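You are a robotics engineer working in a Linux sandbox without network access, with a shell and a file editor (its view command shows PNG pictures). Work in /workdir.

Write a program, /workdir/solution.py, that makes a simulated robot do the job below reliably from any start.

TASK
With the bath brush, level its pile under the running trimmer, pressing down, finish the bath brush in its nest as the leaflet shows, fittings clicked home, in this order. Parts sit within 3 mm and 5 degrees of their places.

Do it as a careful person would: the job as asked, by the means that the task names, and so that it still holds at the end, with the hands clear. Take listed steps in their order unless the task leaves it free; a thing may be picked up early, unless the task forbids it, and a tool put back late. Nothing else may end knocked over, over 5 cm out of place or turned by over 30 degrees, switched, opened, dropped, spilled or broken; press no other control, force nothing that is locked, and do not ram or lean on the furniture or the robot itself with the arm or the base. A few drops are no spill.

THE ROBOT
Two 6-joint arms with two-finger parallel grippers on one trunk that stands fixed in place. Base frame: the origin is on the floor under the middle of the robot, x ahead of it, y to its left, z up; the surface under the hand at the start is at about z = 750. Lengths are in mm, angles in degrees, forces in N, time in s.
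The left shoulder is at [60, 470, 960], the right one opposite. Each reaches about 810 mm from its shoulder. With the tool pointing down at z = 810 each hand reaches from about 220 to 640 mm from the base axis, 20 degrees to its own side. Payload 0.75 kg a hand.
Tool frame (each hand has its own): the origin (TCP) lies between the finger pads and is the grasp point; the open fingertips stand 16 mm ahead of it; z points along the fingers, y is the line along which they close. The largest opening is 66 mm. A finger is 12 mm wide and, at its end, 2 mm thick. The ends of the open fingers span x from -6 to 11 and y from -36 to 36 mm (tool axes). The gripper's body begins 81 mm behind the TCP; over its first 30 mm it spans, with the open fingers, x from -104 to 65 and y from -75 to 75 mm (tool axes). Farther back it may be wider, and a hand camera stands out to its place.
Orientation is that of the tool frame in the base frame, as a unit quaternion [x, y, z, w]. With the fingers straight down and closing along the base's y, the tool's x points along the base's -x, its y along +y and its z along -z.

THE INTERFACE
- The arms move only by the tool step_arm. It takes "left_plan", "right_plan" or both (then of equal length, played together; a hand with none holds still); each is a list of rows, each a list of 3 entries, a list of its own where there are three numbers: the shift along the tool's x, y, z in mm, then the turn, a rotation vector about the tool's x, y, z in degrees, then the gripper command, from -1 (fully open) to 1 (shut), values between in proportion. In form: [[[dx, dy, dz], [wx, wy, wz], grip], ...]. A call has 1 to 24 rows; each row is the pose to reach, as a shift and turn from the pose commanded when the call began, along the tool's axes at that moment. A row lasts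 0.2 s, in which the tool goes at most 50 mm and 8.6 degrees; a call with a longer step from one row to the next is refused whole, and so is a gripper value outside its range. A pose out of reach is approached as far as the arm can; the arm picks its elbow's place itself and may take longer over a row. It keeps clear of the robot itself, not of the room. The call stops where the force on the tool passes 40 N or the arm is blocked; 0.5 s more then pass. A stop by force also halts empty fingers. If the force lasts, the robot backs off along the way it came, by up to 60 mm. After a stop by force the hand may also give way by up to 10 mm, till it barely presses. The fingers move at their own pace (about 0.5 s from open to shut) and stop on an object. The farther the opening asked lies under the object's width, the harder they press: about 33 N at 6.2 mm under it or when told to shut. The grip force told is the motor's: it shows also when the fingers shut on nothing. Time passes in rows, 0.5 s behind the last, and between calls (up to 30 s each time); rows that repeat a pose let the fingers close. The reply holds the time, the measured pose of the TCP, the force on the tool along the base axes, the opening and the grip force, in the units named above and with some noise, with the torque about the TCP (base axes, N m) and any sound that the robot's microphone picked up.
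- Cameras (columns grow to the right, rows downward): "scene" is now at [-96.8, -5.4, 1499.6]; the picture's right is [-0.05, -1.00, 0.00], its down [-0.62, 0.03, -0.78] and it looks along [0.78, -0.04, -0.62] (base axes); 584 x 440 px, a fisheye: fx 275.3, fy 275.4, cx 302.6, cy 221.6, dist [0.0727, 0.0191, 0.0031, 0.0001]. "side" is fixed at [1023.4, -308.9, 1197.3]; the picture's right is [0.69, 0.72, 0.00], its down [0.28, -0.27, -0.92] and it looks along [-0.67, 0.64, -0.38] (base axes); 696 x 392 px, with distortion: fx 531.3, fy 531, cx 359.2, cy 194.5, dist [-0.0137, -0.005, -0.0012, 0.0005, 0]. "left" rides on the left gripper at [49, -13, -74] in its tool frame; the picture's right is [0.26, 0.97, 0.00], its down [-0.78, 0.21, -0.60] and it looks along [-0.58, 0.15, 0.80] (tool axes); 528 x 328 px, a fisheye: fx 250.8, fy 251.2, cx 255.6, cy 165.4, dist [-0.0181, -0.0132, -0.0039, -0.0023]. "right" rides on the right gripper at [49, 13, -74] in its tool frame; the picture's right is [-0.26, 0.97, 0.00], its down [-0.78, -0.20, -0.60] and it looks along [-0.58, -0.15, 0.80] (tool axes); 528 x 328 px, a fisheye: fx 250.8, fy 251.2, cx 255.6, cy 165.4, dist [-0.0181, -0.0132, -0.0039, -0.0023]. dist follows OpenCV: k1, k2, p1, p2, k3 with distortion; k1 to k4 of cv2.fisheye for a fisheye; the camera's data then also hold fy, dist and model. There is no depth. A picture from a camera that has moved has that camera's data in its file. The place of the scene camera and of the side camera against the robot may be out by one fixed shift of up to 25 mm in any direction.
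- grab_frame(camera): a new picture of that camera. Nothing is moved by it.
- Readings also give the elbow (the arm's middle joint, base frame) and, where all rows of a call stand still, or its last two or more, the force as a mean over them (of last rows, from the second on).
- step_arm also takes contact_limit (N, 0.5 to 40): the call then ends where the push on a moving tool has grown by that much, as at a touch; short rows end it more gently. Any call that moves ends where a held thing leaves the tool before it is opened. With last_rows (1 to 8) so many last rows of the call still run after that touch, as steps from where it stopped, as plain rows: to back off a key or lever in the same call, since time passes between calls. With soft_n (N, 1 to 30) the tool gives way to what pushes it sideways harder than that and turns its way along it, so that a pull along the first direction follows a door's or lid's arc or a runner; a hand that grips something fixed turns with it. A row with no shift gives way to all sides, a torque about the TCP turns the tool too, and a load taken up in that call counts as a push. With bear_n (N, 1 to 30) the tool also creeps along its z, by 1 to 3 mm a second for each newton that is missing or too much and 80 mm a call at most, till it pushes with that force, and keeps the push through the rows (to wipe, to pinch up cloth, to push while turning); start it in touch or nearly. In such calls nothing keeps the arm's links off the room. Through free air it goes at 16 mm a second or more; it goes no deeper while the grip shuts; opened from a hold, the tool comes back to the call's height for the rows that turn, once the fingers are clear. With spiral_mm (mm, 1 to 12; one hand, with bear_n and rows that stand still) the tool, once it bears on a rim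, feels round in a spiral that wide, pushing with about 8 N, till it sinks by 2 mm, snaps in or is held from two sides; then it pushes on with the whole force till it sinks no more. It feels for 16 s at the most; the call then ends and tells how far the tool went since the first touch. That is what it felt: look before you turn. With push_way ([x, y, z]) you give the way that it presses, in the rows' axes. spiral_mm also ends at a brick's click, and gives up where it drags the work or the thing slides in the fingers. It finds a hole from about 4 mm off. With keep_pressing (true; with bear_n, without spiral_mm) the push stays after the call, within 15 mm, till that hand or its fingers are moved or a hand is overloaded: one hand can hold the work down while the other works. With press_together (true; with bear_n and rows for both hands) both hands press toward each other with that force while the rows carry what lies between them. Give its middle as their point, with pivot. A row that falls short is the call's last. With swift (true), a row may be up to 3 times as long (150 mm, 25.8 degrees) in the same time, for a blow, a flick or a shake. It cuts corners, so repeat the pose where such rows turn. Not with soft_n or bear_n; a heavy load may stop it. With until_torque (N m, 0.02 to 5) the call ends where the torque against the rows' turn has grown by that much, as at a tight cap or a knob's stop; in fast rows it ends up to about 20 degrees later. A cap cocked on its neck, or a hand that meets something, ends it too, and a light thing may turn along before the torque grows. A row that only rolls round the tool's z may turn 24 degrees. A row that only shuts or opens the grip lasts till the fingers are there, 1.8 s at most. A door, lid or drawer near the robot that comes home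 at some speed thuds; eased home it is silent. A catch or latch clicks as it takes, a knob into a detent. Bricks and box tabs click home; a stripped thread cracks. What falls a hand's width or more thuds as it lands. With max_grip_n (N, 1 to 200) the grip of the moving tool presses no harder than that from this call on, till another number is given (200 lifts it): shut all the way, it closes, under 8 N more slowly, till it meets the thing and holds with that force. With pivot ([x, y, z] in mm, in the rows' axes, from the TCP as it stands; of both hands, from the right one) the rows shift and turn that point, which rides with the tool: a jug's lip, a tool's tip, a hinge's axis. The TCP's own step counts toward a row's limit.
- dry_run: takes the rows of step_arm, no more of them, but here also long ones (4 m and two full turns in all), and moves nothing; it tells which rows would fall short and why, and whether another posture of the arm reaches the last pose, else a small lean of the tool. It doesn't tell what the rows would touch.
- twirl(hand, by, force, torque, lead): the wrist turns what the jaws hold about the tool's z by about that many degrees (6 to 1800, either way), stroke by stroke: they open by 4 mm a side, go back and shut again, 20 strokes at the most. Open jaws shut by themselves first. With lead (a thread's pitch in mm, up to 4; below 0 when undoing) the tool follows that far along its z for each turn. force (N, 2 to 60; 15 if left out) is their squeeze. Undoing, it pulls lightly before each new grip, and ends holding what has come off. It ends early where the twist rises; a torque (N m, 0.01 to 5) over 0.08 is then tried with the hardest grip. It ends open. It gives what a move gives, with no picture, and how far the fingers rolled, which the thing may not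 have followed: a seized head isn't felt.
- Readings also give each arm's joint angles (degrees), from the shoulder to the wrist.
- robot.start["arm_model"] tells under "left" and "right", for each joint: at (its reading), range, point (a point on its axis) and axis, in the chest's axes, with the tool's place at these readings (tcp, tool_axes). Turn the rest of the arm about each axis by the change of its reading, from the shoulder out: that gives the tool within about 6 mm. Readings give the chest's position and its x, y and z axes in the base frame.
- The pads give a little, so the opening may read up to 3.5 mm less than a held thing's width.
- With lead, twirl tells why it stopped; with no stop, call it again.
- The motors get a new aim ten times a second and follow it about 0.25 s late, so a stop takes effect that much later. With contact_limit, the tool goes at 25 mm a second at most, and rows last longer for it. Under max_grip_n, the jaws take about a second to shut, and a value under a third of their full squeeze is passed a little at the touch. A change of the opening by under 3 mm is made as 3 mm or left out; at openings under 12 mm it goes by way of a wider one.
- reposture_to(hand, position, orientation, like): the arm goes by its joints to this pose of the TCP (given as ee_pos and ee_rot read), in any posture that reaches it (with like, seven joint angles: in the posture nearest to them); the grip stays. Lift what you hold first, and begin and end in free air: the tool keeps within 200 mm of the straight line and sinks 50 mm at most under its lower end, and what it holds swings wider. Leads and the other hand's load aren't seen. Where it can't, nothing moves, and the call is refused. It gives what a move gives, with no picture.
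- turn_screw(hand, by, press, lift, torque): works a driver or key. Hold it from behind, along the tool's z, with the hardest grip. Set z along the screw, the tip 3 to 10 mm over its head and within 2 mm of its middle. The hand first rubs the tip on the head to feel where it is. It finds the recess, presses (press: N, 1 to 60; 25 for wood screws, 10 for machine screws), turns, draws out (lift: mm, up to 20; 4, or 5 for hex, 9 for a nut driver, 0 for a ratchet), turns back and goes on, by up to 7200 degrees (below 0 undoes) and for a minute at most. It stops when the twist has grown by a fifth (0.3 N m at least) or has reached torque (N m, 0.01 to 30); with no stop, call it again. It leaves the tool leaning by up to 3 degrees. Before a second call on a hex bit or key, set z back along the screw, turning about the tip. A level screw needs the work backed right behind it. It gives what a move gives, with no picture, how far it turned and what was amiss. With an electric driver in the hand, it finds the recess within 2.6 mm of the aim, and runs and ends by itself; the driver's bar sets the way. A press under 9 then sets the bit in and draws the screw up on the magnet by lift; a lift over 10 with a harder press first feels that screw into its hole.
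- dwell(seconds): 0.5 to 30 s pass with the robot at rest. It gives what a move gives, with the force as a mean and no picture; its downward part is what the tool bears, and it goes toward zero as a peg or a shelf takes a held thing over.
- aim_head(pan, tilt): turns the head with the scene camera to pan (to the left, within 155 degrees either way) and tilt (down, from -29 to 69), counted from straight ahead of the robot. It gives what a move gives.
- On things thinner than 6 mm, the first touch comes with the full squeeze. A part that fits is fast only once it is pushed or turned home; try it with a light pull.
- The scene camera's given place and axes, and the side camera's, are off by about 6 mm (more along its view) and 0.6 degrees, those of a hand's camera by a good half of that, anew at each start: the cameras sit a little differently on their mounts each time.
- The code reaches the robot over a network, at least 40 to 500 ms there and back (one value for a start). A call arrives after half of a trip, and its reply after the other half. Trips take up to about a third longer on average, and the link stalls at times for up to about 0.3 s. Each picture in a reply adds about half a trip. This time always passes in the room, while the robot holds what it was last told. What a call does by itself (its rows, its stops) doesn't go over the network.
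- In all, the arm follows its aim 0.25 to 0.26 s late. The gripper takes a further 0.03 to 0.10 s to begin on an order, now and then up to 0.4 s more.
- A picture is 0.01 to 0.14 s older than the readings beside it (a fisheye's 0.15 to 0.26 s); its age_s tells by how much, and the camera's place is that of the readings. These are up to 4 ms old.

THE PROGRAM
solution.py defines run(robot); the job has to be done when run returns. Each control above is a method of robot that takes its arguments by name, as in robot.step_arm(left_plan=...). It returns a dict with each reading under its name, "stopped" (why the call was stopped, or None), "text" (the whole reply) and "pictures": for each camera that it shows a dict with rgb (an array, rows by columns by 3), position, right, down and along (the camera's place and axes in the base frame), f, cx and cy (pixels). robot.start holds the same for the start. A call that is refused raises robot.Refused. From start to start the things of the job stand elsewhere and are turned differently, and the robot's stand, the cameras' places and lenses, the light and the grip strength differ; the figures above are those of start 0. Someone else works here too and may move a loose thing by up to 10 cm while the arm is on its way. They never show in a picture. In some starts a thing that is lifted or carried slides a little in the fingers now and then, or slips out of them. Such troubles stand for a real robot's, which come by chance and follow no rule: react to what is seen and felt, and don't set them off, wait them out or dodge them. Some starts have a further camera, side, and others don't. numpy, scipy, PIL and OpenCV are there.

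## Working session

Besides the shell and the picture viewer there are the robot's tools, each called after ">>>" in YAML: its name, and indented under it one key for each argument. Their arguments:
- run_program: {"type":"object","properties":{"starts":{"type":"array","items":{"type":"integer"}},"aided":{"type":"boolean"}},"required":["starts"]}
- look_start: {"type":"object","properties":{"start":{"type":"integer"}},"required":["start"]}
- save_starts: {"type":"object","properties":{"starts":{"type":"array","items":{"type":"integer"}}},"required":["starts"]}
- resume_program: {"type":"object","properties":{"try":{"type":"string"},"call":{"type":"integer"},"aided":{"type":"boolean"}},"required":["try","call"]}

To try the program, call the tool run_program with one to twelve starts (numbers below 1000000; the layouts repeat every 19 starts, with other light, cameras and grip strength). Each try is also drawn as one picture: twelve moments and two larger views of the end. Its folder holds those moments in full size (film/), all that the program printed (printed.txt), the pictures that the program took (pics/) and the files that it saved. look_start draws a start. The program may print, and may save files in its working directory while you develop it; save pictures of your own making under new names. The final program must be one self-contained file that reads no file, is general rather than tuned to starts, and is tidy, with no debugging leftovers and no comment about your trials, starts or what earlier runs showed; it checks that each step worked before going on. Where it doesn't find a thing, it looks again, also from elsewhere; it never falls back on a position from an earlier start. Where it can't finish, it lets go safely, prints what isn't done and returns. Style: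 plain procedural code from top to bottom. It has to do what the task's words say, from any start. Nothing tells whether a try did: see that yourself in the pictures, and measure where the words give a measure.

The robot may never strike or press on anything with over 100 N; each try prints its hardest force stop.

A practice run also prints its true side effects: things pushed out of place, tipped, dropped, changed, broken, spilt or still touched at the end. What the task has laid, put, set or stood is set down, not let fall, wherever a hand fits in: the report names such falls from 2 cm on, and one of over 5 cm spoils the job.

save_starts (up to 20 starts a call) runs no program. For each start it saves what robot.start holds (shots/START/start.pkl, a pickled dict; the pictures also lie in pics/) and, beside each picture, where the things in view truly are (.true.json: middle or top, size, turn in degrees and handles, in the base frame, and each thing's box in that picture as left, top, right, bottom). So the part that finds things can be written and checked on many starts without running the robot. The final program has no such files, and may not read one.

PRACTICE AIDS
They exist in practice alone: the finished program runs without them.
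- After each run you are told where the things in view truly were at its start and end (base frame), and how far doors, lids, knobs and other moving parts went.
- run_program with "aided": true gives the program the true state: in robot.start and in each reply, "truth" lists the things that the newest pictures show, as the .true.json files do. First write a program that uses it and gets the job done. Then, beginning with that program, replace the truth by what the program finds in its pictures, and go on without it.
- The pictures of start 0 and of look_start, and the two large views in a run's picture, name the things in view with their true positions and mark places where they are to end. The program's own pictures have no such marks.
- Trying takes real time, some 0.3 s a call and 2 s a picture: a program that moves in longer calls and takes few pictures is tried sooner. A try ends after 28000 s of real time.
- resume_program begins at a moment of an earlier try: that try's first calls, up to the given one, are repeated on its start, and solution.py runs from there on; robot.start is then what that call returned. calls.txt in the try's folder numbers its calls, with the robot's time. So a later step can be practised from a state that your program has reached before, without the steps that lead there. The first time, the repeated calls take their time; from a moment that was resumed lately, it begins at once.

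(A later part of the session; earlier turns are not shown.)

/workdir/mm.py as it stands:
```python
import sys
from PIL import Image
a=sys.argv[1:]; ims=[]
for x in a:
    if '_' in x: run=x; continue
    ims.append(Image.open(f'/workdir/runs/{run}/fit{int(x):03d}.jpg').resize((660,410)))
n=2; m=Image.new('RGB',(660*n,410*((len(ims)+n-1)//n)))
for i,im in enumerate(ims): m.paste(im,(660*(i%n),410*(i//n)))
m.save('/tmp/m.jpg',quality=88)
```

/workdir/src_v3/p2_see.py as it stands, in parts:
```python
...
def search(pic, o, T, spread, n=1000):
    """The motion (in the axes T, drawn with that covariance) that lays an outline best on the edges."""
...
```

```bash
cd /workdir && cat src/p3*.py src/dev.py xf.py; cat ends.sh pr.sh
```

```text
# ---------------------------------------------------------------- the arms

UPPER, FORE, WRIST, KINK = 305.85, 300.0, 199.7, 11.23
LOW = np.array([-170, -95, 19, -80, -60, -165.0])
HIGH = np.array([170, 70, 160, 80, 122, 165.0])
STIFF = np.array([43, 265, 227, 10.6, 37, 10.4]) * 1000 * RAD  # N mm for each degree off the command
STICK = np.array([0.31, 0.5, 0.46, 0.14, 0.11, 0.3])  # degrees that friction holds a joint back
TIPS = np.array([4.7, 0, 13.6])  # from the TCP to the middle of the fingertips, the origin of a hand


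def arm(h, q):
    """The tool in the axes of the shoulder, for one set of joint angles or many."""
    q, s = np.moveaxis(q, -1, 0), SIDE[h]
    return (turn('ZY', s * q[0], q[1] + KINK) @ up(UPPER) @ turn('Y', q[2] - KINK) @ up(FORE)
            @ turn('ZYZ', s * q[3], q[4], s * q[5]) @ up(WRIST))


def jacobian(h, q):
    return np.array([gap(T) for T in inv(arm(h, q)) @ arm(h, q + np.eye(6) / 100)]).T * 100


def misreading(h):
    return S['x'][S['nodes'][h + ' joints']['at']]


def hand_at(h, q):
    """Where the hand truly is when its joints read q."""
    return world(h + ' shoulder') @ arm(h, q + misreading(h)) @ between(h + ' joints', h)


def posture(h, T):
    """The joint angles that bring the tool to T, in the axes of the shoulder, or near it."""
    x, y, z = np.moveaxis(T[..., :3, 3] - WRIST * T[..., :3, 2], -1, 0)
    stretched = (UPPER + FORE) * np.cos((LOW[2] + misreading(h)[2] - KINK) * RAD / 2)
    d = np.clip(np.sqrt(x * x + y * y + z * z), 10, stretched)
    waist, slope = heading((x, y)), heading((z, np.hypot(x, y)))
    u = np.arccos((UPPER ** 2 + d * d - FORE ** 2) / (2 * UPPER * d)) / RAD
    f = np.arccos((FORE ** 2 + d * d - UPPER ** 2) / (2 * FORE * d)) / RAD
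    M, s = inv(turn('ZY', waist, slope + f)) @ T, SIDE[h]
    # A nearly straight wrist does not swing sideways; the waist makes up for that.
    a, b = M[..., 0, 2], M[..., 1, 2]
    roll = heading((a * a + 0.03 * np.exp(-25 * (a * a + b * b)), a * b))
    M = turn('Z', -roll) @ M
    waist = waist + heading((norm(T[..., :2, 3], axis=-1), WRIST * M[..., 1, 2]))
    q = [s * waist, slope - u - KINK, u + f + KINK, s * roll,
         heading((M[..., 2, 2], M[..., 0, 2])), s * heading((M[..., 1, 1], M[..., 1, 0]))]
    return np.stack(q, -1)


def joints_for(h, T):
    """What the joints have to read for the hand to be truly at T (one pose or many)."""
    T = inv(world(h + ' shoulder')) @ T @ between(h, h + ' joints')
    T[..., 3] += (T - arm(h, posture(h, T)))[..., 3]
    return posture(h, T) - misreading(h)


def strain(q):
    """By how many degrees the joints lie outside their working range."""
    return (np.maximum(LOW - q, 0) + np.maximum(q - HIGH, 0)).sum(-1)


def shortfall(h, q, T):
    """By how much the joint angles q miss the pose T or their working range."""
    return strain(q) + norm((hand_at(h, q) - T)[..., :3, :] * (20, 20, 20, 1), axis=(-2, -1))


def give(h, q, force, point=TIPS):
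    """How far the joints yield to a force (room axes) at a point of the tool."""
    f = arm(h, q + misreading(h))[:3, :3].T @ force
    return np.r_[f / RAD, np.cross(point, f)] @ jacobian(h, q + misreading(h)) / STIFF


def sag(h, q):
    """How far the joints yield to the weight of the arm and its load."""
    upper, fore = np.sin((q[1] + KINK) * RAD), np.sin((q[1] + q[2]) * RAD)
    own = np.array([0, 0.85 * upper + 0.25 * fore, 0.3 * fore, 0, 0, 0]) + give(h, q, (0, 0, -3), (-15, 0, -90))
    if held(h) == 'brush':
        return own + give(h, q, (0, 0, -1.2), put(between(h + ' joints', 'brush'), (55, 0, 10)))
    return own


def command(h, q, way=0, force=(0, 0, 0)):
    """The command under which the joints, moving that way, come to read q and the fingertips push with a force."""
    bent = sag(h, q)
    friction = np.maximum(STICK, bent * (0, 0.65, 0, 0, 0, 0))
    return q - bent - S['lag'][h] + friction * way + give(h, q, force)


def note_pose(h, T, q):
    """Take over a reading of the tool's pose; it is finer than the joints' own readings q."""
    J, w = jacobian(h, q), np.array([1, 1, 1, 0.3, 0.3, 0.3])
    miss = gap(inv(S['nodes'][h + ' shoulder']['T'] @ arm(h, q)) @ T)
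    q = q + np.linalg.solve(J.T * w @ J + 0.02 * np.eye(6), J.T * w @ miss)
    keep = np.exp(-norm(q - S['q'].get(h, q)) / 60 - 0.01)
    doubt(h, np.sqrt(1 - keep ** 2) * np.array([1, 1, 1, 0.25, 0.25, 0.25]), keep)
    S['q'][h] = q


def listen(reply):
    heard = reply['text'].partition('heard')[2].partition('\n')[0]
    S['clicked'] |= 'snap' in heard or 'click' in heard


def note(reply):
    S['reply'] = reply
    listen(reply)
    for h in HANDS:
        T = frame(reply[h + '_ee_pos'], Rot.from_quat(reply[h + '_ee_rot']).as_matrix())
        note_pose(h, T, np.delete(reply[h + '_joint angles'], 2))
        for sign, side in (('-', -1), ('+', 1)):
            place(f'{h} finger {sign}', h, flat(y=side * width(h) / 2), (0.1, 0.4, 0.1, 0.2, 0.1, 0.1))


def width(h):
    return S['reply'][h + '_width']


def held(h):
    return next((name for name in LAID_OUT if S['nodes'].get(name, {}).get('parent') == h), None)


def play(h, commands):
    """Send joint commands, one for each row. False if the arm was stopped."""
    aims = [S['aim'][h]]
    for q in commands:
        step = gap(inv(arm(h, aims[-1])) @ arm(h, q))
        aims += list(np.linspace(aims[-1], q, 2 + int(max(norm(step[:3]) / 48, norm(step[3:]) / 8.3)))[1:])
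    for i in range(0, len(aims) - 1, 24):
        poses = arm(h, np.array(aims[i:i + 25]))
        rows = [[d[:3].tolist(), d[3:].tolist(), S['grip'][h]] for d in map(gap, inv(poses[0]) @ poses[1:])]
        note(S['robot'].step_arm(**{h + '_plan': rows}))
        if S['reply']['stopped'] or 'out of reach' in S['reply']['text']:
            S['aim'][h] = S['q'][h]
            S['adrift'].add(h)
            return False
    S['aim'][h] = aims[-1]
    return True


def anchor(h):
    """Rows count from the last command, which a stop changes: set it anew, in free air."""
    if h in S['adrift']:
        S['adrift'].remove(h)
        S['aim'][h] = command(h, S['q'][h])
        T = S['nodes'][h + ' shoulder']['T'] @ arm(h, S['aim'][h])
        note(S['robot'].reposture_to(hand=h, position=T[:3, 3].tolist(), like=list(S['reply'][h + '_joint angles']),
                                     orientation=Rot.from_matrix(T[:3, :3]).as_quat().tolist()))


def paced(h, path, speed):
    """A joint path cut into rows that start and end softly; speed is a share of the fastest."""
    T = arm(h, path)
    turned = Rot.from_matrix((inv(T[:-1]) @ T[1:])[:, :3, :3]).magnitude() / RAD
    step = np.max([norm(np.diff(T[:, :3, 3], axis=0), axis=1) / 42, turned / 7.5,
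                   abs(np.diff(path, axis=0)).max(1) / 9], axis=0)
    done = np.r_[0, np.cumsum(step / speed + 1e-6)]
    pace = np.ones(1) if done[-1] < 0.5 else np.r_[0.5, np.ones(int(done[-1] - 0.25)), 0.55, 0.2]
    at = np.cumsum(pace) / pace.sum() * done[-1]
    return np.stack([np.interp(at, done, joint) for joint in path.T], 1)


def follow(h, rows, forces):
    """Make the joints read these rows, while the fingertips push with these forces (room axes)."""
    last, way, commands = S['q'][h], np.zeros(6), []
    for q, force in zip(rows, forces):
        pull = q + give(h, q, force)
        moved = abs(pull - last) > 0.05
        way, last = np.where(moved, np.sign(pull - last), way), np.where(moved, pull, last)
        commands.append(command(h, q, way, force))
    return play(h, commands + commands[-1:])


def drive(h, path, speed=1.0, push=(0, 0, 0), learn=0.0):
    """Go along a joint path. In free air, the share learn of the miss goes to correct later commands."""
    rows = paced(h, np.vstack([S['q'][h], path]), speed)
    S['lag'][h] *= np.exp(-abs(rows[-1] - S['q'][h]) / 150)
    free = follow(h, rows, [push] * len(rows))
    if free:
        S['lag'][h] += learn * np.clip(S['q'][h] - rows[-1], -0.8, 0.8)
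    return free


def press(h, q, *forces):
    """Bear down on what the hand touches when its joints read q."""
    return follow(h, [q] * len(forces), [(0, 0, -force) for force in forces])


def line(h, *poses):
    """The joint path that takes the hand straight from pose to pose."""
    start, steps = world(h), []
    for T in poses:
        steps += [start @ nudge(gap(inv(start) @ T) * t) for t in np.linspace(0.1, 1, 10)]
        start = T
    path = joints_for(h, np.array(steps))
    jump = abs(np.diff(path, axis=0, prepend=[S['q'][h]])).max()
    if jump > 90 or shortfall(h, path, np.array(steps)).max() > strain(S['q'][h]) + 20:
        raise Trouble(f'the {h} arm cannot reach')
    return path


def settle(h, T, within, tries=3):
    """Correct the hand till it stands at T."""
    for _ in range(tries):
        path = line(h, T)
        miss = gap(inv(hand_at(h, path[-1])) @ world(h))
        if norm(miss * (1, 1, 1, 0.4, 0.4, 0.6)) < within or not drive(h, path, 0.3, learn=0.15):
            break


def lift(h, by):
    drive(h, line(h, up(by) @ world(h)), 0.1 if held(h) else 0.4)
    anchor(h)


def jaws(h, opening):
    """Open or shut the fingers, with no push left on the arm."""
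    S['grip'][h] = float(np.clip(1 - opening / 33, -1, 1))
    play(h, [command(h, S['q'][h])] * 3)


# ---------------------------------------------------------------- keeping clear

FINGER_BALLS = np.array([[2.5, 1, -3, 3], [-2.5, 1, -3, 3], [4, 3, -13, 4], [-5, 3, -13, 4], [5, 7, -25, 6],
                         [-8, 6, -25, 6], [6, 11, -39, 8], [-11, 9, -39, 8], [8, 15, -56, 12], [-15, 13, -56, 11],
                         [11, 15, -70, 13], [-17, 15, -70, 13], [-2, 15, -87, 20]])
BODY_BALLS = np.array([[-4, y, -110, 23] for y in (-58, -30, 0, 30, 58)] + [[-6, 0, z, 30] for z in (-143, -178)]
                      + [[-87, 0, -117, 31], [-54, 0, -138, 22], [-19, -66, -104, 11], [-19, 66, -104, 11]], float)
PART_BALLS = {'brush': [[x, y, z, 14] for z in (14, 33) for x, y, _ in ring(31, 0, n=8)]
                       + [[x, y, 9, 9] for x in range(57, 196, 26) for y in (-8, 8)],
              'grip': [[x, y, 5.5, 5.5] for x in (-36, 0, 36) for y in (-7, 7)]}


def obstacles(without=None, above=0):
    """The faces of all bulk in the room that reaches above a level, ten for each body."""
    bodies = []
    for name in ['room'] + S['shown']:
        if name != without and not any(rides_on(name, h) for h in HANDS):
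            T = world(name)
            bodies += [np.resize(part['planes'], (10, 4)) @ inv(T) for part in BULK[kind(name)]
                       if put(T, part['v'])[:, 2].max() > above]
    return np.float32(bodies).transpose(1, 0, 2)


def hand_balls(h, opening, name=None, T=None):
    """Balls (x, y, z, radius) that fill the hand, and the part that it holds at T."""
    one = FINGER_BALLS + (0, opening / 2, 0, 0)
    balls = [BODY_BALLS, one, one * (1, -1, 1, 1), [[47, 14 * SIDE[h], -97, 14]]]
    if name:
        part = np.array(PART_BALLS.get(name, [[0, 0, 4, 4]]), float)
        balls.append(np.c_[put(T, part[:, :3]), part[:, 3]])
    return np.vstack(balls)


def room_round(T, balls, faces):
    """The least room round the balls, for each of many poses."""
    P = np.float32((T @ np.c_[balls[:, :3], np.ones(len(balls))].T).transpose(1, 0, 2).reshape(4, -1))
    outside = faces[0] @ P
    for face in faces[1:]:
        np.maximum(outside, face @ P, out=outside)
    return (outside.min(0).reshape(len(T), -1) - balls[:, 3]).min(1)


def clearance(h, q, balls, faces):
    """The least room round the hand and the forearm, for each of many sets of joint angles."""
    waist, shoulder, elbow = (q + misreading(h)).T[:3]
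    forearm = (world(h + ' shoulder') @ turn('ZY', SIDE[h] * waist, shoulder + KINK) @ up(UPPER)
               @ turn('Y', elbow - KINK))
    along = np.array([[0, y, z, 21 if z else 32] for z in range(0, 301, 30) for y in (-14, 14)])
    return np.minimum(room_round(hand_at(h, q), balls, faces), room_round(forearm, along, faces))


def route(h, start, goal):
    """A joint path, bent as far as is needed to keep clear of the room."""
    name, t = held(h), np.linspace(0, 1, 25)
    opening = max(width(h), 33 * (1 - S['grip'][h]))
    balls, faces = hand_balls(h, opening, name, name and local(name)), obstacles()
    straight = np.linspace(start, goal, len(t))
    waves = np.sin(np.pi * np.outer(t, (1, 2, 3))) / (1, 2, 3)
    ends = clearance(h, straight[[0, -1]], balls, faces)
    climb = min(150, norm(goal - start))
    wanted = np.minimum(25, np.minimum(ends[0] + climb * t, ends[1] + climb * (1 - t)) - 2)
    bends = np.zeros((1, 3, 6))
    for k in range(20):
        paths = straight + waves @ bends
        short = np.maximum(wanted - clearance(h, paths.reshape(-1, 6), balls, faces).reshape(-1, len(t)), 0)
        cost = norm(np.diff(paths, axis=1), axis=2).sum(1) + (short ** 2).sum(1) / 3 + 10 * strain(paths).sum(1)
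        cost += norm(np.diff(arm(h, paths)[..., :3, 3], axis=1), axis=2).sum(1) / 3
        order = np.argsort(cost)[:5]
        if short[order[0]].max() < 5 and (k == 0 or k > 4):
            break
        fresh = S['rng'].normal(size=(45, 3, 6)) * (1, 1, 1, 0, 1, 0.5) * (2 + climb / 12) * 0.88 ** k
        bends = np.vstack([bends[order], S['rng'].choice(bends[order], 45) + fresh])
    if (wanted - short[order[0]]).min() < min(3, ends.min() - 5):
        raise Trouble(f'no free way for the {h} arm')
    return paths[order[0]]


def travel(h, T, speed=1.0):
    """Go to a pose through free air."""
    goal = joints_for(h, T)
    if shortfall(h, goal, T) > 20:
        raise Trouble(f'the {h} arm cannot reach')
    for _ in range(3):
        anchor(h)
        if drive(h, route(h, S['q'][h], goal), speed, learn=0.15):
            return
        if 'out of reach' not in S['reply']['text']:
            break
    raise Trouble(f'the {h} arm was stopped on its way')


# ---------------------------------------------------------------- development only
import pickle, time, traceback, base64, zlib, os
from PIL import Image
np.set_printoptions(precision=1, suppress=True, linewidth=220)
D = dict(n=0, log=[], states={}, pics={})
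def say(*a): print(f"[{D['n']} {S.get('reply',{}).get('clock',0):.0f}s]", *a)
def extra(r): return ' | '.join(l[:260] for l in r['text'].split('\n') if l and not l.startswith(('left_','right_','chest','head','clock','stops so far')) and 'joints allow' not in l)
class Spy:
    def __init__(s, robot): s.r = robot; s.start = robot.start; s.Refused = robot.Refused
    def __getattr__(s, k):
        def call(**kw):
            D['states'][D['n']] = zlib.compress(pickle.dumps({a: ({x: y for x, y in b.items() if x != 'pictures'} if a == 'reply' else b) for a, b in S.items() if a != 'robot'}), 1)
            r = getattr(s.r, k)(**kw); D['n'] += 1
            D['log'].append((D['n'], k, kw, {a: b for a, b in r.items() if a != 'pictures'}))
            if k == 'grab_frame': D['pics'][D['n']] = r['pictures'][kw['camera']]
            elif extra(r): say('   TEXT', extra(r))
            if 'truth' in r: D['truth'] = r['truth']
            return r
        return call
def overlay(pic, tag=''):
    o = outline(pic, S['shown']); off, w = edges(pic, o, 2); k = 2
    im = cv2.resize(np.ascontiguousarray(pic['rgb']), None, fx=k, fy=k, interpolation=cv2.INTER_CUBIC)
    for i, p in enumerate(o['uv']):
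        cv2.circle(im, tuple(np.round(((p + .5) * k - .5) * 8).astype(int)), 7, (0, 255, 0) if abs(off[i]) < 1.3 and w[i] > .3 else (255, 0, 255), -1, cv2.LINE_AA, 3)
    Image.fromarray(im).save(f"fit{D['n']:03d}{tag}.jpg", quality=88)
_look = look
def look(h, *a, **k):
    global picture
    keep = picture
    def picture(c): D['pic'] = keep(c); return D['pic']
    try: r = _look(h, *a, **k)
    finally: picture = keep
    overlay(D['pic']); say('look', h[0], ' '.join(f"{k[0] + k[-1]}{v:.2f}" for k, v in r.items() if v > 0), ('held %s' % gap(between(held(h), h) @ turn('Y', 180))) if held(h) else '')
    return r
def tip(h): return world(h)[:3, 3]
def Fr(h): return np.array(S['reply'][h + '_ft_force']).round().astype(int)
_drive = drive
def drive(h, path, speed=1.0, push=(0, 0, 0), **k):
    r = _drive(h, path, speed, push, **k); q = np.atleast_2d(path)[-1]
    D['log'].append((D['n'], 'drive', h, q, S['q'][h].copy(), S['aim'][h].copy(), push if any(push) else None))
    say('drive', h[0], tip(h).round().astype(int), 'miss', tip(h) - hand_at(h, q)[:3, 3], 'F', Fr(h), 'w', width(h), 'q', S['q'][h].round().astype(int), *(['push', np.array(push)] if any(push) else []))
    return r
_jaws = jaws
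def jaws(h, *a, **k):
    p = tip(h); _jaws(h, *a, **k); say('jaws', a, k, width(h), S['reply'][h + '_finger_force'], 'moved', tip(h) - p)
def where(name):
    if name in SEATS and name != 'brush': return offset(name, *SEATS[name][:2])
    return gap(between('trimmer', name)) if world(name)[2, 3] > 950 else offset(name, 'board', NEST)
def wrap(fn, info):
    f = globals()[fn]
    def g(*a, **k):
        try: r = f(*a, **k)
        except Trouble as e: say('>', fn, 'RAISED', repr(e)); raise
        say('>', fn, *info(r, *a, **k)); return r
    globals()[fn] = g
TN = {'brush': 'bath brush', 'grip': 'wooden grip', 'rivet': 'brass rivet', 'pad': 'red thumb pad', 'eyelet': 'steel eyelet', 'loop': 'white hanging loop', 'board': 'work board'}
MID = {'brush': (77, 0, 23), 'grip': (0, 0, 5.5), 'rivet': (0, 0, 13.8), 'pad': (0, 0, 9.7), 'eyelet': (0, 0, 11.2), 'loop': (0, 0, 17.7), 'board': (0, 0, -4)}
def true(name):
    c = put(world(name), MID[kind(name)]); L = [t for t in D.get('truth', []) if t['name'] == TN[kind(name)]]
    if not L: return ''
    t = min(L, key=lambda t: norm(t['centre'] - c))
    return f"TRUE {np.array(t['centre']).astype(int)} yaw {t.get('yaw')} tilt {t.get('tilt')} est-true {c - t['centre']}"
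wrap('take', lambda r, h, name, *a, **k: (h, name, 'in hand', gap(between(name, h) @ turn('Y', 180)), 'w', width(h), true(name)))
wrap('aim', lambda r, h, *a, **k: (held(h), where(held(h)), true(held(h))))
wrap('carry', lambda r, h, *a, **k: (held(h), 'in hand', gap(between(held(h), h) @ turn('Y', 180)), true(held(h))))
for fn in ('sink', 'drop_in', 'rock_in'): wrap(fn, lambda r, h, *a: (held(h), *a[3:], 'in by', round(SEATS[held(h)][2] - where(held(h))[2], 1), where(held(h)), Fr(h), true(held(h))))
wrap('press', lambda r, h, q, *f: (f[-1], between('brush', h)[:3, 3], Fr(h), true(held(h)) if held(h) else ''))
def true_head():
    L = {t['name']: t for t in D.get('truth', [])}
    if 'sanding drum' in L: D['drum'] = L['sanding drum']
    if 'drum' not in D or 'bath brush' not in L: return ''
    B = L['bath brush']; p = put(flat(*B['centre'], B['yaw']), (-77, 0, -23))
    return f"TRUE {put(inv(flat(*D['drum']['centre'][:2], 990, 1.7)), p).round()} s{181.7 - B['yaw']:.0f} t{B.get('tilt')}"
wrap('slide', lambda r, a, b, G, f, *s: (r, b[:2, 3].round(), round(180 - heading(b[:, 0])), where('brush')[:3], round(180 - heading(between('trimmer', 'brush')[:, 0])), Fr('left'), width('left'), true_head()))
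wrap('stroke', lambda r, *a: (round(r, 1), true_head()))
wrap('shove', lambda r, p: (where('brush'), true_head()))
wrap('push_home', lambda r, h, name: (name, S['clicked'], where(name), true(name)))
wrap('lay_grip', lambda r: (where('grip'), true('grip')))
wrap('let_go', lambda r, h, *a: (D['last'], where(D['last']), true(D['last'])))
_let_go = let_go
def let_go(h, *a): D['last'] = held(h); return _let_go(h, *a)
wrap('fit_part', lambda r, name: (name, 'clicked', S['clicked'], where(name), true(name), where('brush')[[0, 1, 5]]))
wrap('lay_in_nest', lambda r: (where('brush'), true('brush')))
wrap('set_down', lambda r, *a, **k: (where('brush'), true('brush')))
wrap('sliding_grasp', lambda r, p, s: (p[-1], r[0][0, 3], round(180 - lean(r[0])), r[1], joints_for('left', world('trimmer') @ stations(p, r[1], 30) @ r[0] @ turn('Y', 3))[:, 2:4].T.round().astype(int).tolist()))
wrap('carrying_grasp', lambda r, s: (r[0][0, 3], round(180 - lean(r[0])), gap(r[1])[[0, 1, 5]].round(), joints_for('left', world('board') @ r[1] @ r[0]).round()[2:5]))
wrap('choose', lambda r, name, goal: (name, r[0], 'tilt', round(180 - lean(r[1])), joints_for(r[0], world(name) @ r[1]).round(), joints_for(r[0], goal @ r[2]).round()))
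_watch = watch
def watch(h, *a, **k):
    _watch(h, *a, **k)
    if held(h) != 'brush' and norm(where(held(h))[:2]) < 9: say('  at', where(held(h)), true(held(h))[:40])
_seek = seek
def seek(pic, name, *a, **k):
    r = _seek(pic, name, *a, **k); say('seek', name, round(r, 2), gap(world(name)) if name in S['nodes'] else None)
    if name in S['nodes']: overlay(pic)
    return r
_run = globals().get('run')
def run(robot):
    robot = Spy(robot); D['truth'] = robot.start.get('truth', [])
    try:
        if 'STATE' in globals():
            S.update(pickle.loads(zlib.decompress(base64.b64decode(STATE))), robot=robot); D['n'] = CALL
        (globals().get('trial') or _run)(robot)
    except Exception: print(traceback.format_exc())
    pickle.dump({k: D[k] for k in ('log', 'states', 'pics')}, open('dev.pkl', 'wb'))
    print(' ' * 3000)
def trial(robot):
    wake(robot); survey(); S['variant'] = sum(map(ord, os.getcwd()[-1])) % 2
    try: level_pile()
    except Trouble as e:
        if 'not level' not in str(e): raise
    lay_in_nest(); lay_grip()
    for name in list(LAID_OUT)[2:]:
        try: fit_part(name)
        except Trouble as e:
            if 'clicked' not in str(e): raise
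    lay_in_nest()
    for h in HANDS: rest(h)
    say('END')
for r in runs/$1*; do echo "${r#runs/}: $(grep -E 'RAISED|^(Trouble|Lost|[A-Za-z]*Error)|END|Not done' $r/printed.txt | head -${2:-1} | cut -c1-130 | tr '\n' ';')"; done
# pr.sh run from to [grep]
awk -v a=$2 -v b=$3 '{n=substr($1,2)+0} n>=a&&n<=b' runs/$1/printed.txt | grep -E "${4:-.}" | sed -E 's/ +/ /g; s/\[ /[/g; s/ \]/]/g' | cut -c1-${5:-170}
```

```bash
cd /workdir && bash pr.sh 060_start271 262 302 '>|at|TEXT|jaws' 200; tail -c 4500 runs/060_start271/printed.txt | head -30 | cut -c1-200
```

```text
[263 444s] at [2.4 -0.1 27.5 0.1 -0.3 -0.1] TRUE [340 4 815] yaw -59.0 tilt 3 est-
[265 445s] at [1.7 -0.6 27.5 -0.3 -0.1 -0.1] TRUE [340 4 815] yaw -59.0 tilt 3 est-
[265 445s] > aim rivet 1 [1.7 -0.6 27.5 -0.3 -0.1 -0.1] TRUE [340 4 815] yaw -59.0 tilt 3 est-true [-1. 1.2 -1.6]
[266 447s] > drop_in rivet 1 in by -0.0 [-0.6 0.4 22.8 0.1 0.5 -0.2] [-1 -1 6] TRUE [341 5 810] yaw -59.0 tilt 2 est-true [-1.1 2.1 -1.3]
[267 447s] at [0.9 -0.1 22.6 -0.9 -0.6 0.1] TRUE [341 5 810] yaw -59.0 tilt 2 est-
[269 450s] at [2.1 -0.3 36.6 -0.3 0.1 0.3] TRUE [340 4 824] yaw -59.0 tilt 3 est-
[271 454s] at [4.4 0.4 29.2 -4. -19.5 0.2] TRUE [342 6 816] yaw -57.0 tilt 23 est
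[272 459s] > rock_in rivet 1 [1. 0. 0. 1.] in by 10.0 [4.7 -3.3 12.8 -0.4 -1.3 0.5] [-1 -2 2] TRUE [338 0 800] yaw -59.0 tilt 4 est-true [-1.3 2. -1.1]
[273 459s] at [6.5 -3.1 12.9 -0.3 -2.8 0.3] TRUE [338 0 800] yaw -59.0 tilt 4 est-
[275 461s] at [-1.1 -0.5 10.9 -0.2 -2.6 -0.7] TRUE [340 7 798] yaw -59.0 tilt 5 est-
[277 466s] at [-1.4 1.5 10.8 -1.5 -3.3 -0.1] TRUE [342 7 798] yaw -59.0 tilt 8 est-
[279 470s] at [-2.4 -0.4 10.8 -0.6 -5.5 -1.8] TRUE [339 7 798] yaw -60.0 tilt 11 est
[279 470s] > sink rivet 1 in by 12.0 [-2.4 -0.4 10.8 -0.6 -5.5 -1.8] [-5 -6 7] TRUE [339 7 798] yaw -60.0 tilt 11 est-true [0.6 3.3 -1.4]
[281 474s] at [-0.3 -0.6 35.7 -3.3 -11. -1.4] TRUE [340 9 825] yaw -60.0 tilt 11 est
[284 483s] at [-2.7 2. 30.6 6.3 3.8 -2.5] TRUE [340 6 818] yaw -61.0 tilt 6 est-
[287 491s] at [2.4 3.8 30.2 0.9 -2.5 -0.2] TRUE [343 3 818] yaw -58.0 tilt 6 est-
[287 491s] > aim rivet 1 [2.4 3.8 30.2 0.9 -2.5 -0.2] TRUE [343 3 818] yaw -58.0 tilt 6 est-true [0.4 2.6 -1.7]
[289 499s] > drop_in rivet 1 in by 1.8 [0.5 3.3 21. 0.1 -3.1 -0.6] [-3 -6 2] TRUE [343 4 808] yaw -59.0 tilt 7 est-true [0.2 3.4 -1.]
[290 499s] at [2.3 2.8 21. -0.7 -5.4 -0.7] TRUE [343 4 808] yaw -59.0 tilt 7 est-
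[292 504s] at [2.2 2.8 37.4 -0.1 -3.9 -1.1] TRUE [343 5 824] yaw -59.0 tilt 7 est-
[294 508s] at [2.6 0.4 28.8 -3. -19.7 0.2] TRUE [341 8 815] yaw -56.0 tilt 23 est
[295 513s] > rock_in rivet 1 [1. 0. 0. 2.] in by 8.0 [3.9 -0.5 14.8 -0.3 -3.9 -0.1] [-1 1 3] TRUE [340 1 802] yaw -58.0 tilt 7 est-true [-0.8 3.3 -1.]
[296 513s] at [4.6 -0.2 15.4 -0.2 -3.6 0.1] TRUE [340 1 802] yaw -58.0 tilt 7 est-
[299 516s] at [1.4 0.3 10.6 2. -7.3 -2.] TRUE [340 5 798] yaw -60.0 tilt 12 est
6s] look r r-0.86 r+0.46 bd0.85 bh0.90 gp0.16 lt0.75 r10.79 held [ -1.    0.1  22.7  65.8 -16.3 155.6]
[299 516s]   at [ 1.4  0.3 10.6  2.  -7.3 -2. ] TRUE [340   5 798] yaw -60.0 tilt 12 est
Traceback (most recent call last):
  File "solution.py", line 1522, in run
    (globals().get('trial') or _run)(robot)
    ~~~~~~~~~~~~~~~~~~~~~~~~~~~~~~~~^^^^^^^
  File "solution.py", line 1533, in trial
    try: fit_part(name)
         ~~~~~~~~^^^^^^
  File "solution.py", line 1471, in g
    try: r = f(*a, **k)
             ~^^^^^^^^^
  File "solution.py", line 1396, in fit_part
    stand_in(h)
    ~~~~~~~~^^^
  File "solution.py", line 1351, in stand_in
    sink(h)
    ~~~~^^^
  File "solution.py", line 1471, in g
    try: r = f(*a, **k)
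             ~^^^^^^^^^
  File "solution.py", line 1332, in sink
    follow(h, joints_for(h, poses), np.zeros((len(twist), 3)))
    ~~~~~~^^^^^^^^^^^^^^^^^^^^^^^^^^^^^^^^^^^^^^^^^^^^^^^^^^^^
  File "solution.py", line 691, in follow
    return play(h, commands + commands[-1:])
  File "solution.py", line 652, in play
    note(S['robot'].step_arm(**{h + '_plan': rows}))
         ~~~~~~~~~~~~~~~~~~~^^^^^^^^^^^^^^^^^^^^^^^
  File "solution.py", line 1432, in call
```

```bash
cd /workdir && bash pr.sh 060_start271 235 272 '>|look|drive' 190; python mm.py 060_start271 265 267 271 273
```

```text
[235 399s] drive r [339 -22 812] miss [-0.6 0.3 0.8] F [0 0 -3] w 40.2 q [59 45 65 -3 71 -31]
[236 399s] look r r-0.83 r+1.00 bd0.74 bh0.85 gp0.72 lt0.70 
[236 399s] > let_go grip [0.6 -0.1 0.7 0.3 -1.7 0.] TRUE [341 -21 791] yaw -89.0 tilt 2 est-true [-0.9 -0.1 -1.1]
[236 399s] > lay_grip [0.6 -0.1 0.7 0.3 -1.7 0.] TRUE [341 -21 791] yaw -89.0 tilt 2 est-true [-0.9 -0.1 -1.1]
[236 399s] > choose rivet 1 right tilt 8 [42. 33. 94. -1. 46. -4.] [60. 46. 66. -1. 62. -16.]
[237 402s] drive r [416 -152 833] miss [0.6 0.3 -1.] F [6 6 -2] w 33.2 q [42 28 92 -1 53 -4]
[238 402s] look r r-0.62 r+0.97 bd0.82 bh0.83 gp0.88 tr0.19 r10.92 r20.93 r30.93 pd0.98 et0.87 lp0.54 
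[239 405s] drive r [415 -152 793] miss [0.9 -0.5 0.2] F [1 0 3] w 33.2 q [42 32 94 -2 47 -4]
[240 405s] look r r-0.62 r+0.27 bd0.79 bh0.77 gp0.62 r10.85 r20.92 pd0.77 et0.93 lp0.33 
[241 406s] drive r [416 -152 789] miss [1.6 -0.4 1.] F [2 0 3] w 33.2 q [42 33 94 -2 46 -4]
[242 407s] drive r [415 -153 788] miss [0.7 -0.6 -0.4] F [2 2 3] w 33.2 q [42 33 94 -2 46 -4]
[244 408s] look r r-0.52 r+0.02 bd0.71 bh0.77 gp0.50 r10.84 r20.88 et0.92 lp0.27 held [0.1 -0. 21.6 9.4 -4.2 164.4]
[244 408s] > take right rivet 1 in hand [0.1 -0. 21.6 9.4 -4.2 164.4] w 10.8 TRUE [415 -153 780] yaw -89.0 tilt 4 est-true [-0.2 0. 0.2]
[245 411s] drive r [415 -152 810] miss [-0. 0.9 0.1] F [0 1 -4] w 10.8 q [42 30 94 -2 49 -4]
[246 411s] look r r-0.55 r+0.19 bd0.83 bh0.76 gp0.83 tr0.07 r10.91 r20.91 et0.95 lp0.46 held [0.2 0.1 21.7 8.7 -6.9 164.3]
[247 415s] drive r [339 6 830] miss [-0.1 -1. -0.2] F [-6 -12 1] w 10.8 q [62 44 64 -7 67 -12]
[248 415s] look r r-0.86 r+0.37 bd0.82 bh0.90 gp0.72 r10.85 held [0.2 0.1 21.6 9.4 -7.2 164.3]
[248 415s] > carry rivet 1 in hand [0.2 0.1 21.6 9.4 -7.2 164.3] TRUE [340 5 823] yaw -60.0 tilt 3 est-true [-1.5 0.5 -0.4]
[249 419s] drive r [344 5 821] miss [-1.7 0.4 -1.4] F [-8 -11 1] w 10.8 q [54 51 54 14 78 -25]
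[250 419s] look r r-0.61 r+0.29 bd0.81 bh0.91 gp0.70 r10.90 held [0.1 0.1 21.6 9.3 -5.8 164.4]
[251 425s] > rock_in rivet 1 [1. 0. 0. 0.] in by 7.9 [3.3 0.6 14.9 -0.6 -0.3 -0.5] [0 0 2] TRUE [341 3 802] yaw -60.0 tilt 5 est-true [-0.9 0.7 -1.2]
[252 425s] look r r-0.81 r+0.20 bd0.69 bh0.87 gp0.38 r10.84 held [0.4 0.1 21.6 4.7 -6.3 164.3]
[255 428s] look r r-0.85 r+0.00 bd0.70 bh0.66 gp0.49 r10.87 held [0.2 0.2 21.5 9.9 -7.4 164.3]
[257 433s] look r r-0.85 r+0.03 bd0.68 bh0.52 gp0.31 r10.84 held [0. 0.3 21.5 16.5 -11.5 163.9]
[259 437s] look r r-0.81 r+0.08 bd0.92 bh0.90 gp0.29 r10.79 held [0.1 0.4 21.8 22. -14.8 163.3]
[259 437s] > sink rivet 1 in by 12.1 [-1.7 0.6 10.7 -2. -2.8 -0.1] [3 9 0] TRUE [341 6 798] yaw -61.0 tilt 15 est-true [-0.5 2.6 -1.5]
[260 440s] drive r [341 9 830] miss [-0.3 -0.2 -0.6] F [0 0 -4] w 10.8 q [62 39 73 -8 56 -12]
[261 440s] look r r-0.52 r+0.33 bd0.87 bh0.78 gp0.24 tr0.20 r10.89 held [-0.2 0.2 21.9 35.7 -12.5 163.1]
[262 444s] drive r [339 6 822] miss [-0.3 -0.6 -0.1] F [4 9 -2] w 10.8 q [60 33 89 1 35 -21]
[263 444s] look r r-0.53 r+0.22 bd0.85 bh0.82 gp0.22 tr0.12 lt0.26 r10.93 held [-0.2 0.1 21.9 36.2 -12.4 163.]
[264 445s] drive r [339 6 822] miss [-0.7 0.1 -0.1] F [-6 -7 2] w 10.8 q [60 33 89 2 35 -21]
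[265 445s] look r r-0.60 r+0.27 bd0.86 bh0.83 gp0.22 lt0.28 r10.92 held [-0.2 0.1 21.9 36.1 -12.5 163.]
[265 445s] > aim rivet 1 [1.7 -0.6 27.5 -0.3 -0.1 -0.1] TRUE [340 4 815] yaw -59.0 tilt 3 est-true [-1. 1.2 -1.6]
[266 447s] drive r [340 8 817] miss [0.3 1.2 4.] F [-1 -1 6] w 10.8 q [60 34 89 2 33 -21]
[266 447s] > drop_in rivet 1 in by -0.0 [-0.6 0.4 22.8 0.1 0.5 -0.2] [-1 -1 6] TRUE [341 5 810] yaw -59.0 tilt 2 est-true [-1.1 2.1 -1.3]
[267 447s] look r r-0.95 r+0.36 bd0.91 bh0.90 gp0.21 lt0.35 r10.92 held [-0.3 0.2 21.9 37.7 -13.7 162.4]
[268 450s] drive r [340 6 831] miss [-0.3 -0.3 -0.] F [-1 -1 -4] w 10.8 q [60 32 89 1 35 -21]
[269 450s] look r r-0.86 r+0.49 bd0.86 bh0.79 gp0.22 lt0.39 r10.91 held [-0.4 0.2 21.7 36.4 -13.1 162.7]
[270 454s] drive r [342 11 822] miss [0.8 -1.3 -0.2] F [-6 -11 1] w 10.8 q [63 45 63 -9 67 -14]
[271 454s] look r r-0.57 r+0.22 bd0.91 bh0.70 gp0.21 r10.89 held [-0.3 0.2 21.9 35.8 -13.4 162.6]
[272 459s] > rock_in rivet 1 [1. 0. 0. 1.] in by 10.0 [4.7 -3.3 12.8 -0.4 -1.3 0.5] [-1 -2 2] TRUE [338 0 800] yaw -59.0 tilt 4 est-true [-1.3 2. -1.1]
```

View /tmp/m.jpg

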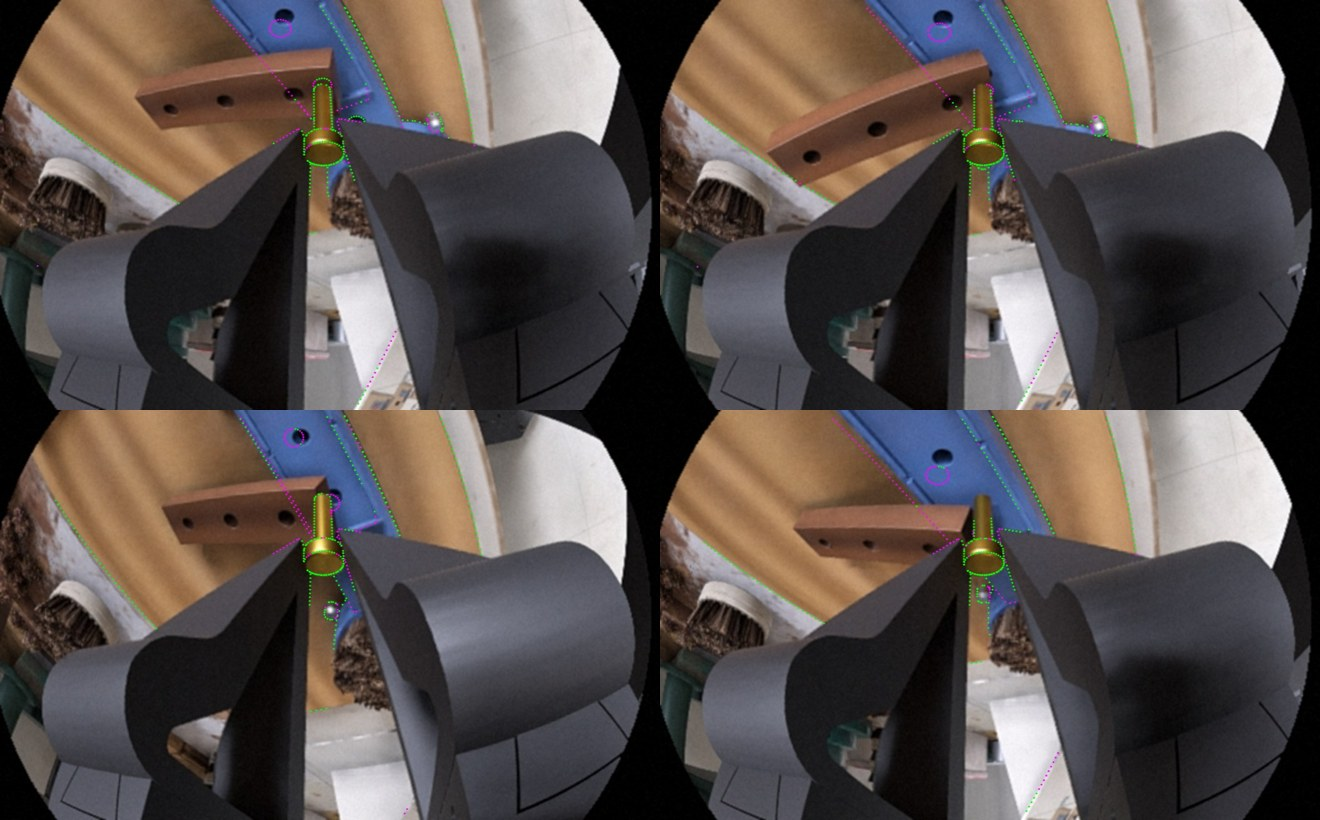

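```bash
cd /workdir && cat > ins.py <<'E'
import sys,glob,re
for r in sorted(glob.glob(f'runs/{sys.argv[1]}*')):
    out=[];cur=None
    for l in open(r+'/printed.txt'):
        m=re.search(r'> (drop_in|rock_in|sink) (\w+(?: \d)?) .*?in by (-?[\d.]+)',l)
        if m:
            if m[2]!=cur: cur=m[2]; out.append('| '+cur[0]+cur[-1])
            out.append(f'{m[1][0]}{float(m[3]):.0f}')
        m=re.search(r'> lay_grip \[(.*?)\] TRUE \[(.*?)\].*tilt (\S+)',l)
        if m: out.append(f'G est{m[1].split()[2]} z{m[2].split()[2]} t{m[3]}')
        m=re.search(r'> push_home (\w+(?: \d)?) (True|False)',l)
        if m: out.append('P' if m[2]=='True' else 'p')
    print(r[-3:],' '.join(out))
E
python ins.py 060
```

```text
266 G est0.6 z789 t0 | r1 d4 s22 P | r2 d4 s20 P | r3 d4 s20 P | pd d2 s10 P | et r1 r6 s14 P
267 G est-0.4 z789 t0 | r1 r6 s20 P | r2 r10 s20 p P | r3 r9 s21 p P | pd r5 s10 P | et r0 r1 r1 s14 P | lp r7 s11
268 G est-0.1 z789 t0 | r1 d1 r7 s20 P | r2 d6 s21 P | r3 d1 s20 P | pd d2 r13 s12 p p p p | et r7 s15 P | lp d-1 r6 s12
269 G est0.9 z791 t2 | r1 r5 s21 P | r2 r2 d2 r2 d3 s20 P | r3 r10 s20 P | pd r4 s9 P | et r10 s15 P | lp r8 s12
271 G est0.7 z791 t2 | r1 r8 s12 d-0 r10 s12 d2 r8
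272 G est0.7 z789 t0 | r1 d4 s20 P | r2 d4 s20 P | r3 d4 s21 P | pd d1 s9 P | et r6 s15 P | lp d3 s12
273 G est-0.5 z789 t0 | r1 r10 s20 P | r2 r9 s19 P | r3 r1 d4 s20 P | pd r9 s9 p P | et r5 s15 P | lp r6 s12
275 G est0.8 z789 t0 | r1 r2 d4 s20 P | r2 r5 s20 P | r3 r4 s20 P | pd r2 d1 r1 d1 r1 d1 r1 d1
276 G est0.6 z789 t0 | r1 d9 s20 P | r2 d6 s20 P | r3 d-0 r9 s20 P | pd d7 s12 p p p P | et r6 s15 P | lp d-1 s10
277 G est0.9 z791 t2 | r1 r6 s14 d4 s14 r6
281 
283 G est0.2 z789 t0 | r1 r7 s18 P | r2 r9 s20 P | r3 r12 s19 P | pd r2 d3 s10 P
```

```bash
cd /workdir && for s in 269 271 277 275 272; do echo == $s; grep -E -B9 '> lay_grip' runs/060_start$s/printed.txt | grep -vE 'look' | sed -E 's/ +/ /g; s/\[ /[/g; s/ \]/]/g' | cut -c1-150; done
```

```text
== 269
[221 377s] at [-1.1 -0.6 6.4 -0.3 0.6 -0.1] TRUE [296 117 797] yaw -89.0 tilt 1 est-
[221 377s] > aim grip [-1.1 -0.6 6.4 -0.3 0.6 -0.1] TRUE [296 117 797] yaw -89.0 tilt 1 est-true [-2.4 3.5 -1.4]
[222 380s] drive l [294 121 789] miss [-0.6 -0.1 1.1] F [2 -1 5] w 23.3 q [54 26 105 5 47 145]
[223 380s] at [-1.2 -0.6 0.8 0.1 1. -0.] TRUE [296 118 791] yaw -89.0 tilt 1 est-
[224 381s] jaws (40,) {} 40.3 0.0 moved [-0.6 0.1 -0.5]
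[225 383s] drive l [294 122 814] miss [0.4 0.8 0.1] F [0 2 -5] w 40.3 q [54 23 104 5 52 146]
[226 383s] > let_go grip [-1. -0.3 0.9 0.3 1.6 0.3] TRUE [296 118 791] yaw -89.0 tilt 2 est-true [-2.2 2.2 -0.9]
[226 383s] > lay_grip [-1. -0.3 0.9 0.3 1.6 0.3] TRUE [296 118 791] yaw -89.0 tilt 2 est-true [-2.2 2.2 -0.9]
== 271
[231 394s] at [0.4 -0.3 6.3 0.1 0.3 -0.2] TRUE [341 -21 796] yaw -89.0 tilt 0 est-
[231 394s] > aim grip [0.4 -0.3 6.3 0.1 0.3 -0.2] TRUE [341 -21 796] yaw -89.0 tilt 0 est-true [-1. -0.2 -0.5]
[232 396s] drive r [340 -22 788] miss [0.1 0.2 1.7] F [-2 -4 6] w 23.2 q [59 47 66 -3 68 -31]
[233 396s] at [0.7 -0.2 0.7 0.2 -1.2 0.2] TRUE [341 -21 791] yaw -89.0 tilt 2 est-
[234 398s] jaws (40,) {} 40.2 0.0 moved [-0.2 0.1 -2.6]
[235 399s] drive r [339 -22 812] miss [-0.6 0.3 0.8] F [0 0 -3] w 40.2 q [59 45 65 -3 71 -31]
[236 399s] > let_go grip [0.6 -0.1 0.7 0.3 -1.7 0.] TRUE [341 -21 791] yaw -89.0 tilt 2 est-true [-0.9 -0.1 -1.1]
[236 399s] > lay_grip [0.6 -0.1 0.7 0.3 -1.7 0.] TRUE [341 -21 791] yaw -89.0 tilt 2 est-true [-0.9 -0.1 -1.1]
== 277
[241 503s] at [-0.4 0.8 6.3 0.2 0. -0.2] TRUE [353 142 797] yaw -93.0 tilt 1 est-
[241 503s] > aim grip [-0.4 0.8 6.3 0.2 0. -0.2] TRUE [353 142 797] yaw -93.0 tilt 1 est-true [-6.8 -1.7 -1.3]
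[242 506s] drive l [344 140 789] miss [-1.3 0.5 1.6] F [-1 2 5] w 23.4 q [49 29 101 0 47 136]
[243 506s] at [-0.9 0. 0.8 -0.3 1.7 0.3] TRUE [352 142 791] yaw -93.0 tilt 2 est-
[244 509s] jaws (40,) {} 40.4 0.1 moved [-1.7 0.8 -0.4]
[245 511s] drive l [343 141 813] miss [-0.8 0.5 -1.] F [0 1 -5] w 40.4 q [49 26 100 0 51 136]
[246 511s] > let_go grip [-1. 0. 0.9 -0.3 2.3 0.1] TRUE [352 142 791] yaw -93.0 tilt 2 est-true [-6.6 -1.4 -0.8]
[246 511s] > lay_grip [-1. 0. 0.9 -0.3 2.3 0.1] TRUE [352 142 791] yaw -93.0 tilt 2 est-true [-6.6 -1.4 -0.8]
== 275
[225 372s] at [-0.5 -1.9 5.9 -0.4 0.1 -0.1] TRUE [262 182 795] yaw -91.0 tilt 1 est-
[225 372s] > aim grip [-0.5 -1.9 5.9 -0.4 0.1 -0.1] TRUE [262 182 795] yaw -91.0 tilt 1 est-true [-4.9 -1.5 0.5]
[226 374s] drive l [259 179 788] miss [0.4 -0.2 1.3] F [-1 2 4] w 23.5 q [55 18 119 3 41 -41]
[227 374s] at [-0.4 -0.3 0.6 0.1 0.8 0.4] TRUE [264 181 790] yaw -90.0 tilt 1 est-
[228 375s] jaws (40,) {} 39.4 0.0 moved [1. -0.1 0.]
[229 377s] drive l [260 180 813] miss [0.8 0.6 -0.1] F [0 0 -5] w 39.4 q [55 15 118 3 46 -40]
[230 377s] > let_go grip [-0.7 -0.3 0.8 0.3 2. 0.4] TRUE [263 181 789] yaw -91.0 tilt 0 est-true [-4.5 -0.5 1.5]
[230 377s] > lay_grip [-0.7 -0.3 0.8 0.3 2. 0.4] TRUE [263 181 789] yaw -91.0 tilt 0 est-true [-4.5 -0.5 1.5]
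== 272
[224 404s] at [0.3 0.4 5.8 0. 0.1 0.1] TRUE [340 108 795] yaw -89.0 tilt 1 est-
[224 404s] > aim grip [0.3 0.4 5.8 0. 0.1 0.1] TRUE [340 108 795] yaw -89.0 tilt 1 est-true [1.7 -1.7 -0.2]
[225 407s] drive l [340 105 788] miss [-0.8 0.3 2.3] F [-1 1 7] w 23.4 q [49 30 99 9 47 135]
[226 407s] at [0.3 -0. 1.3 0.1 0. -0.1] TRUE [339 108 791] yaw -89.0 tilt 1 est-
[227 409s] jaws (40,) {} 40.3 0.1 moved [-2.4 0.9 -1.5]
[228 410s] drive l [339 105 812] miss [0.6 -0. 0.4] F [0 0 -4] w 40.3 q [49 28 98 9 51 136]
[229 410s] > let_go grip [0.8 0.1 0.7 1.3 -0.6 -0.2] TRUE [339 108 789] yaw -90.0 tilt 0 est-true [2.4 -2.1 0.8]
[229 410s] > lay_grip [0.8 0.1 0.7 1.3 -0.6 -0.2] TRUE [339 108 789] yaw -90.0 tilt 0 est-true [2.4 -2.1 0.8]
```

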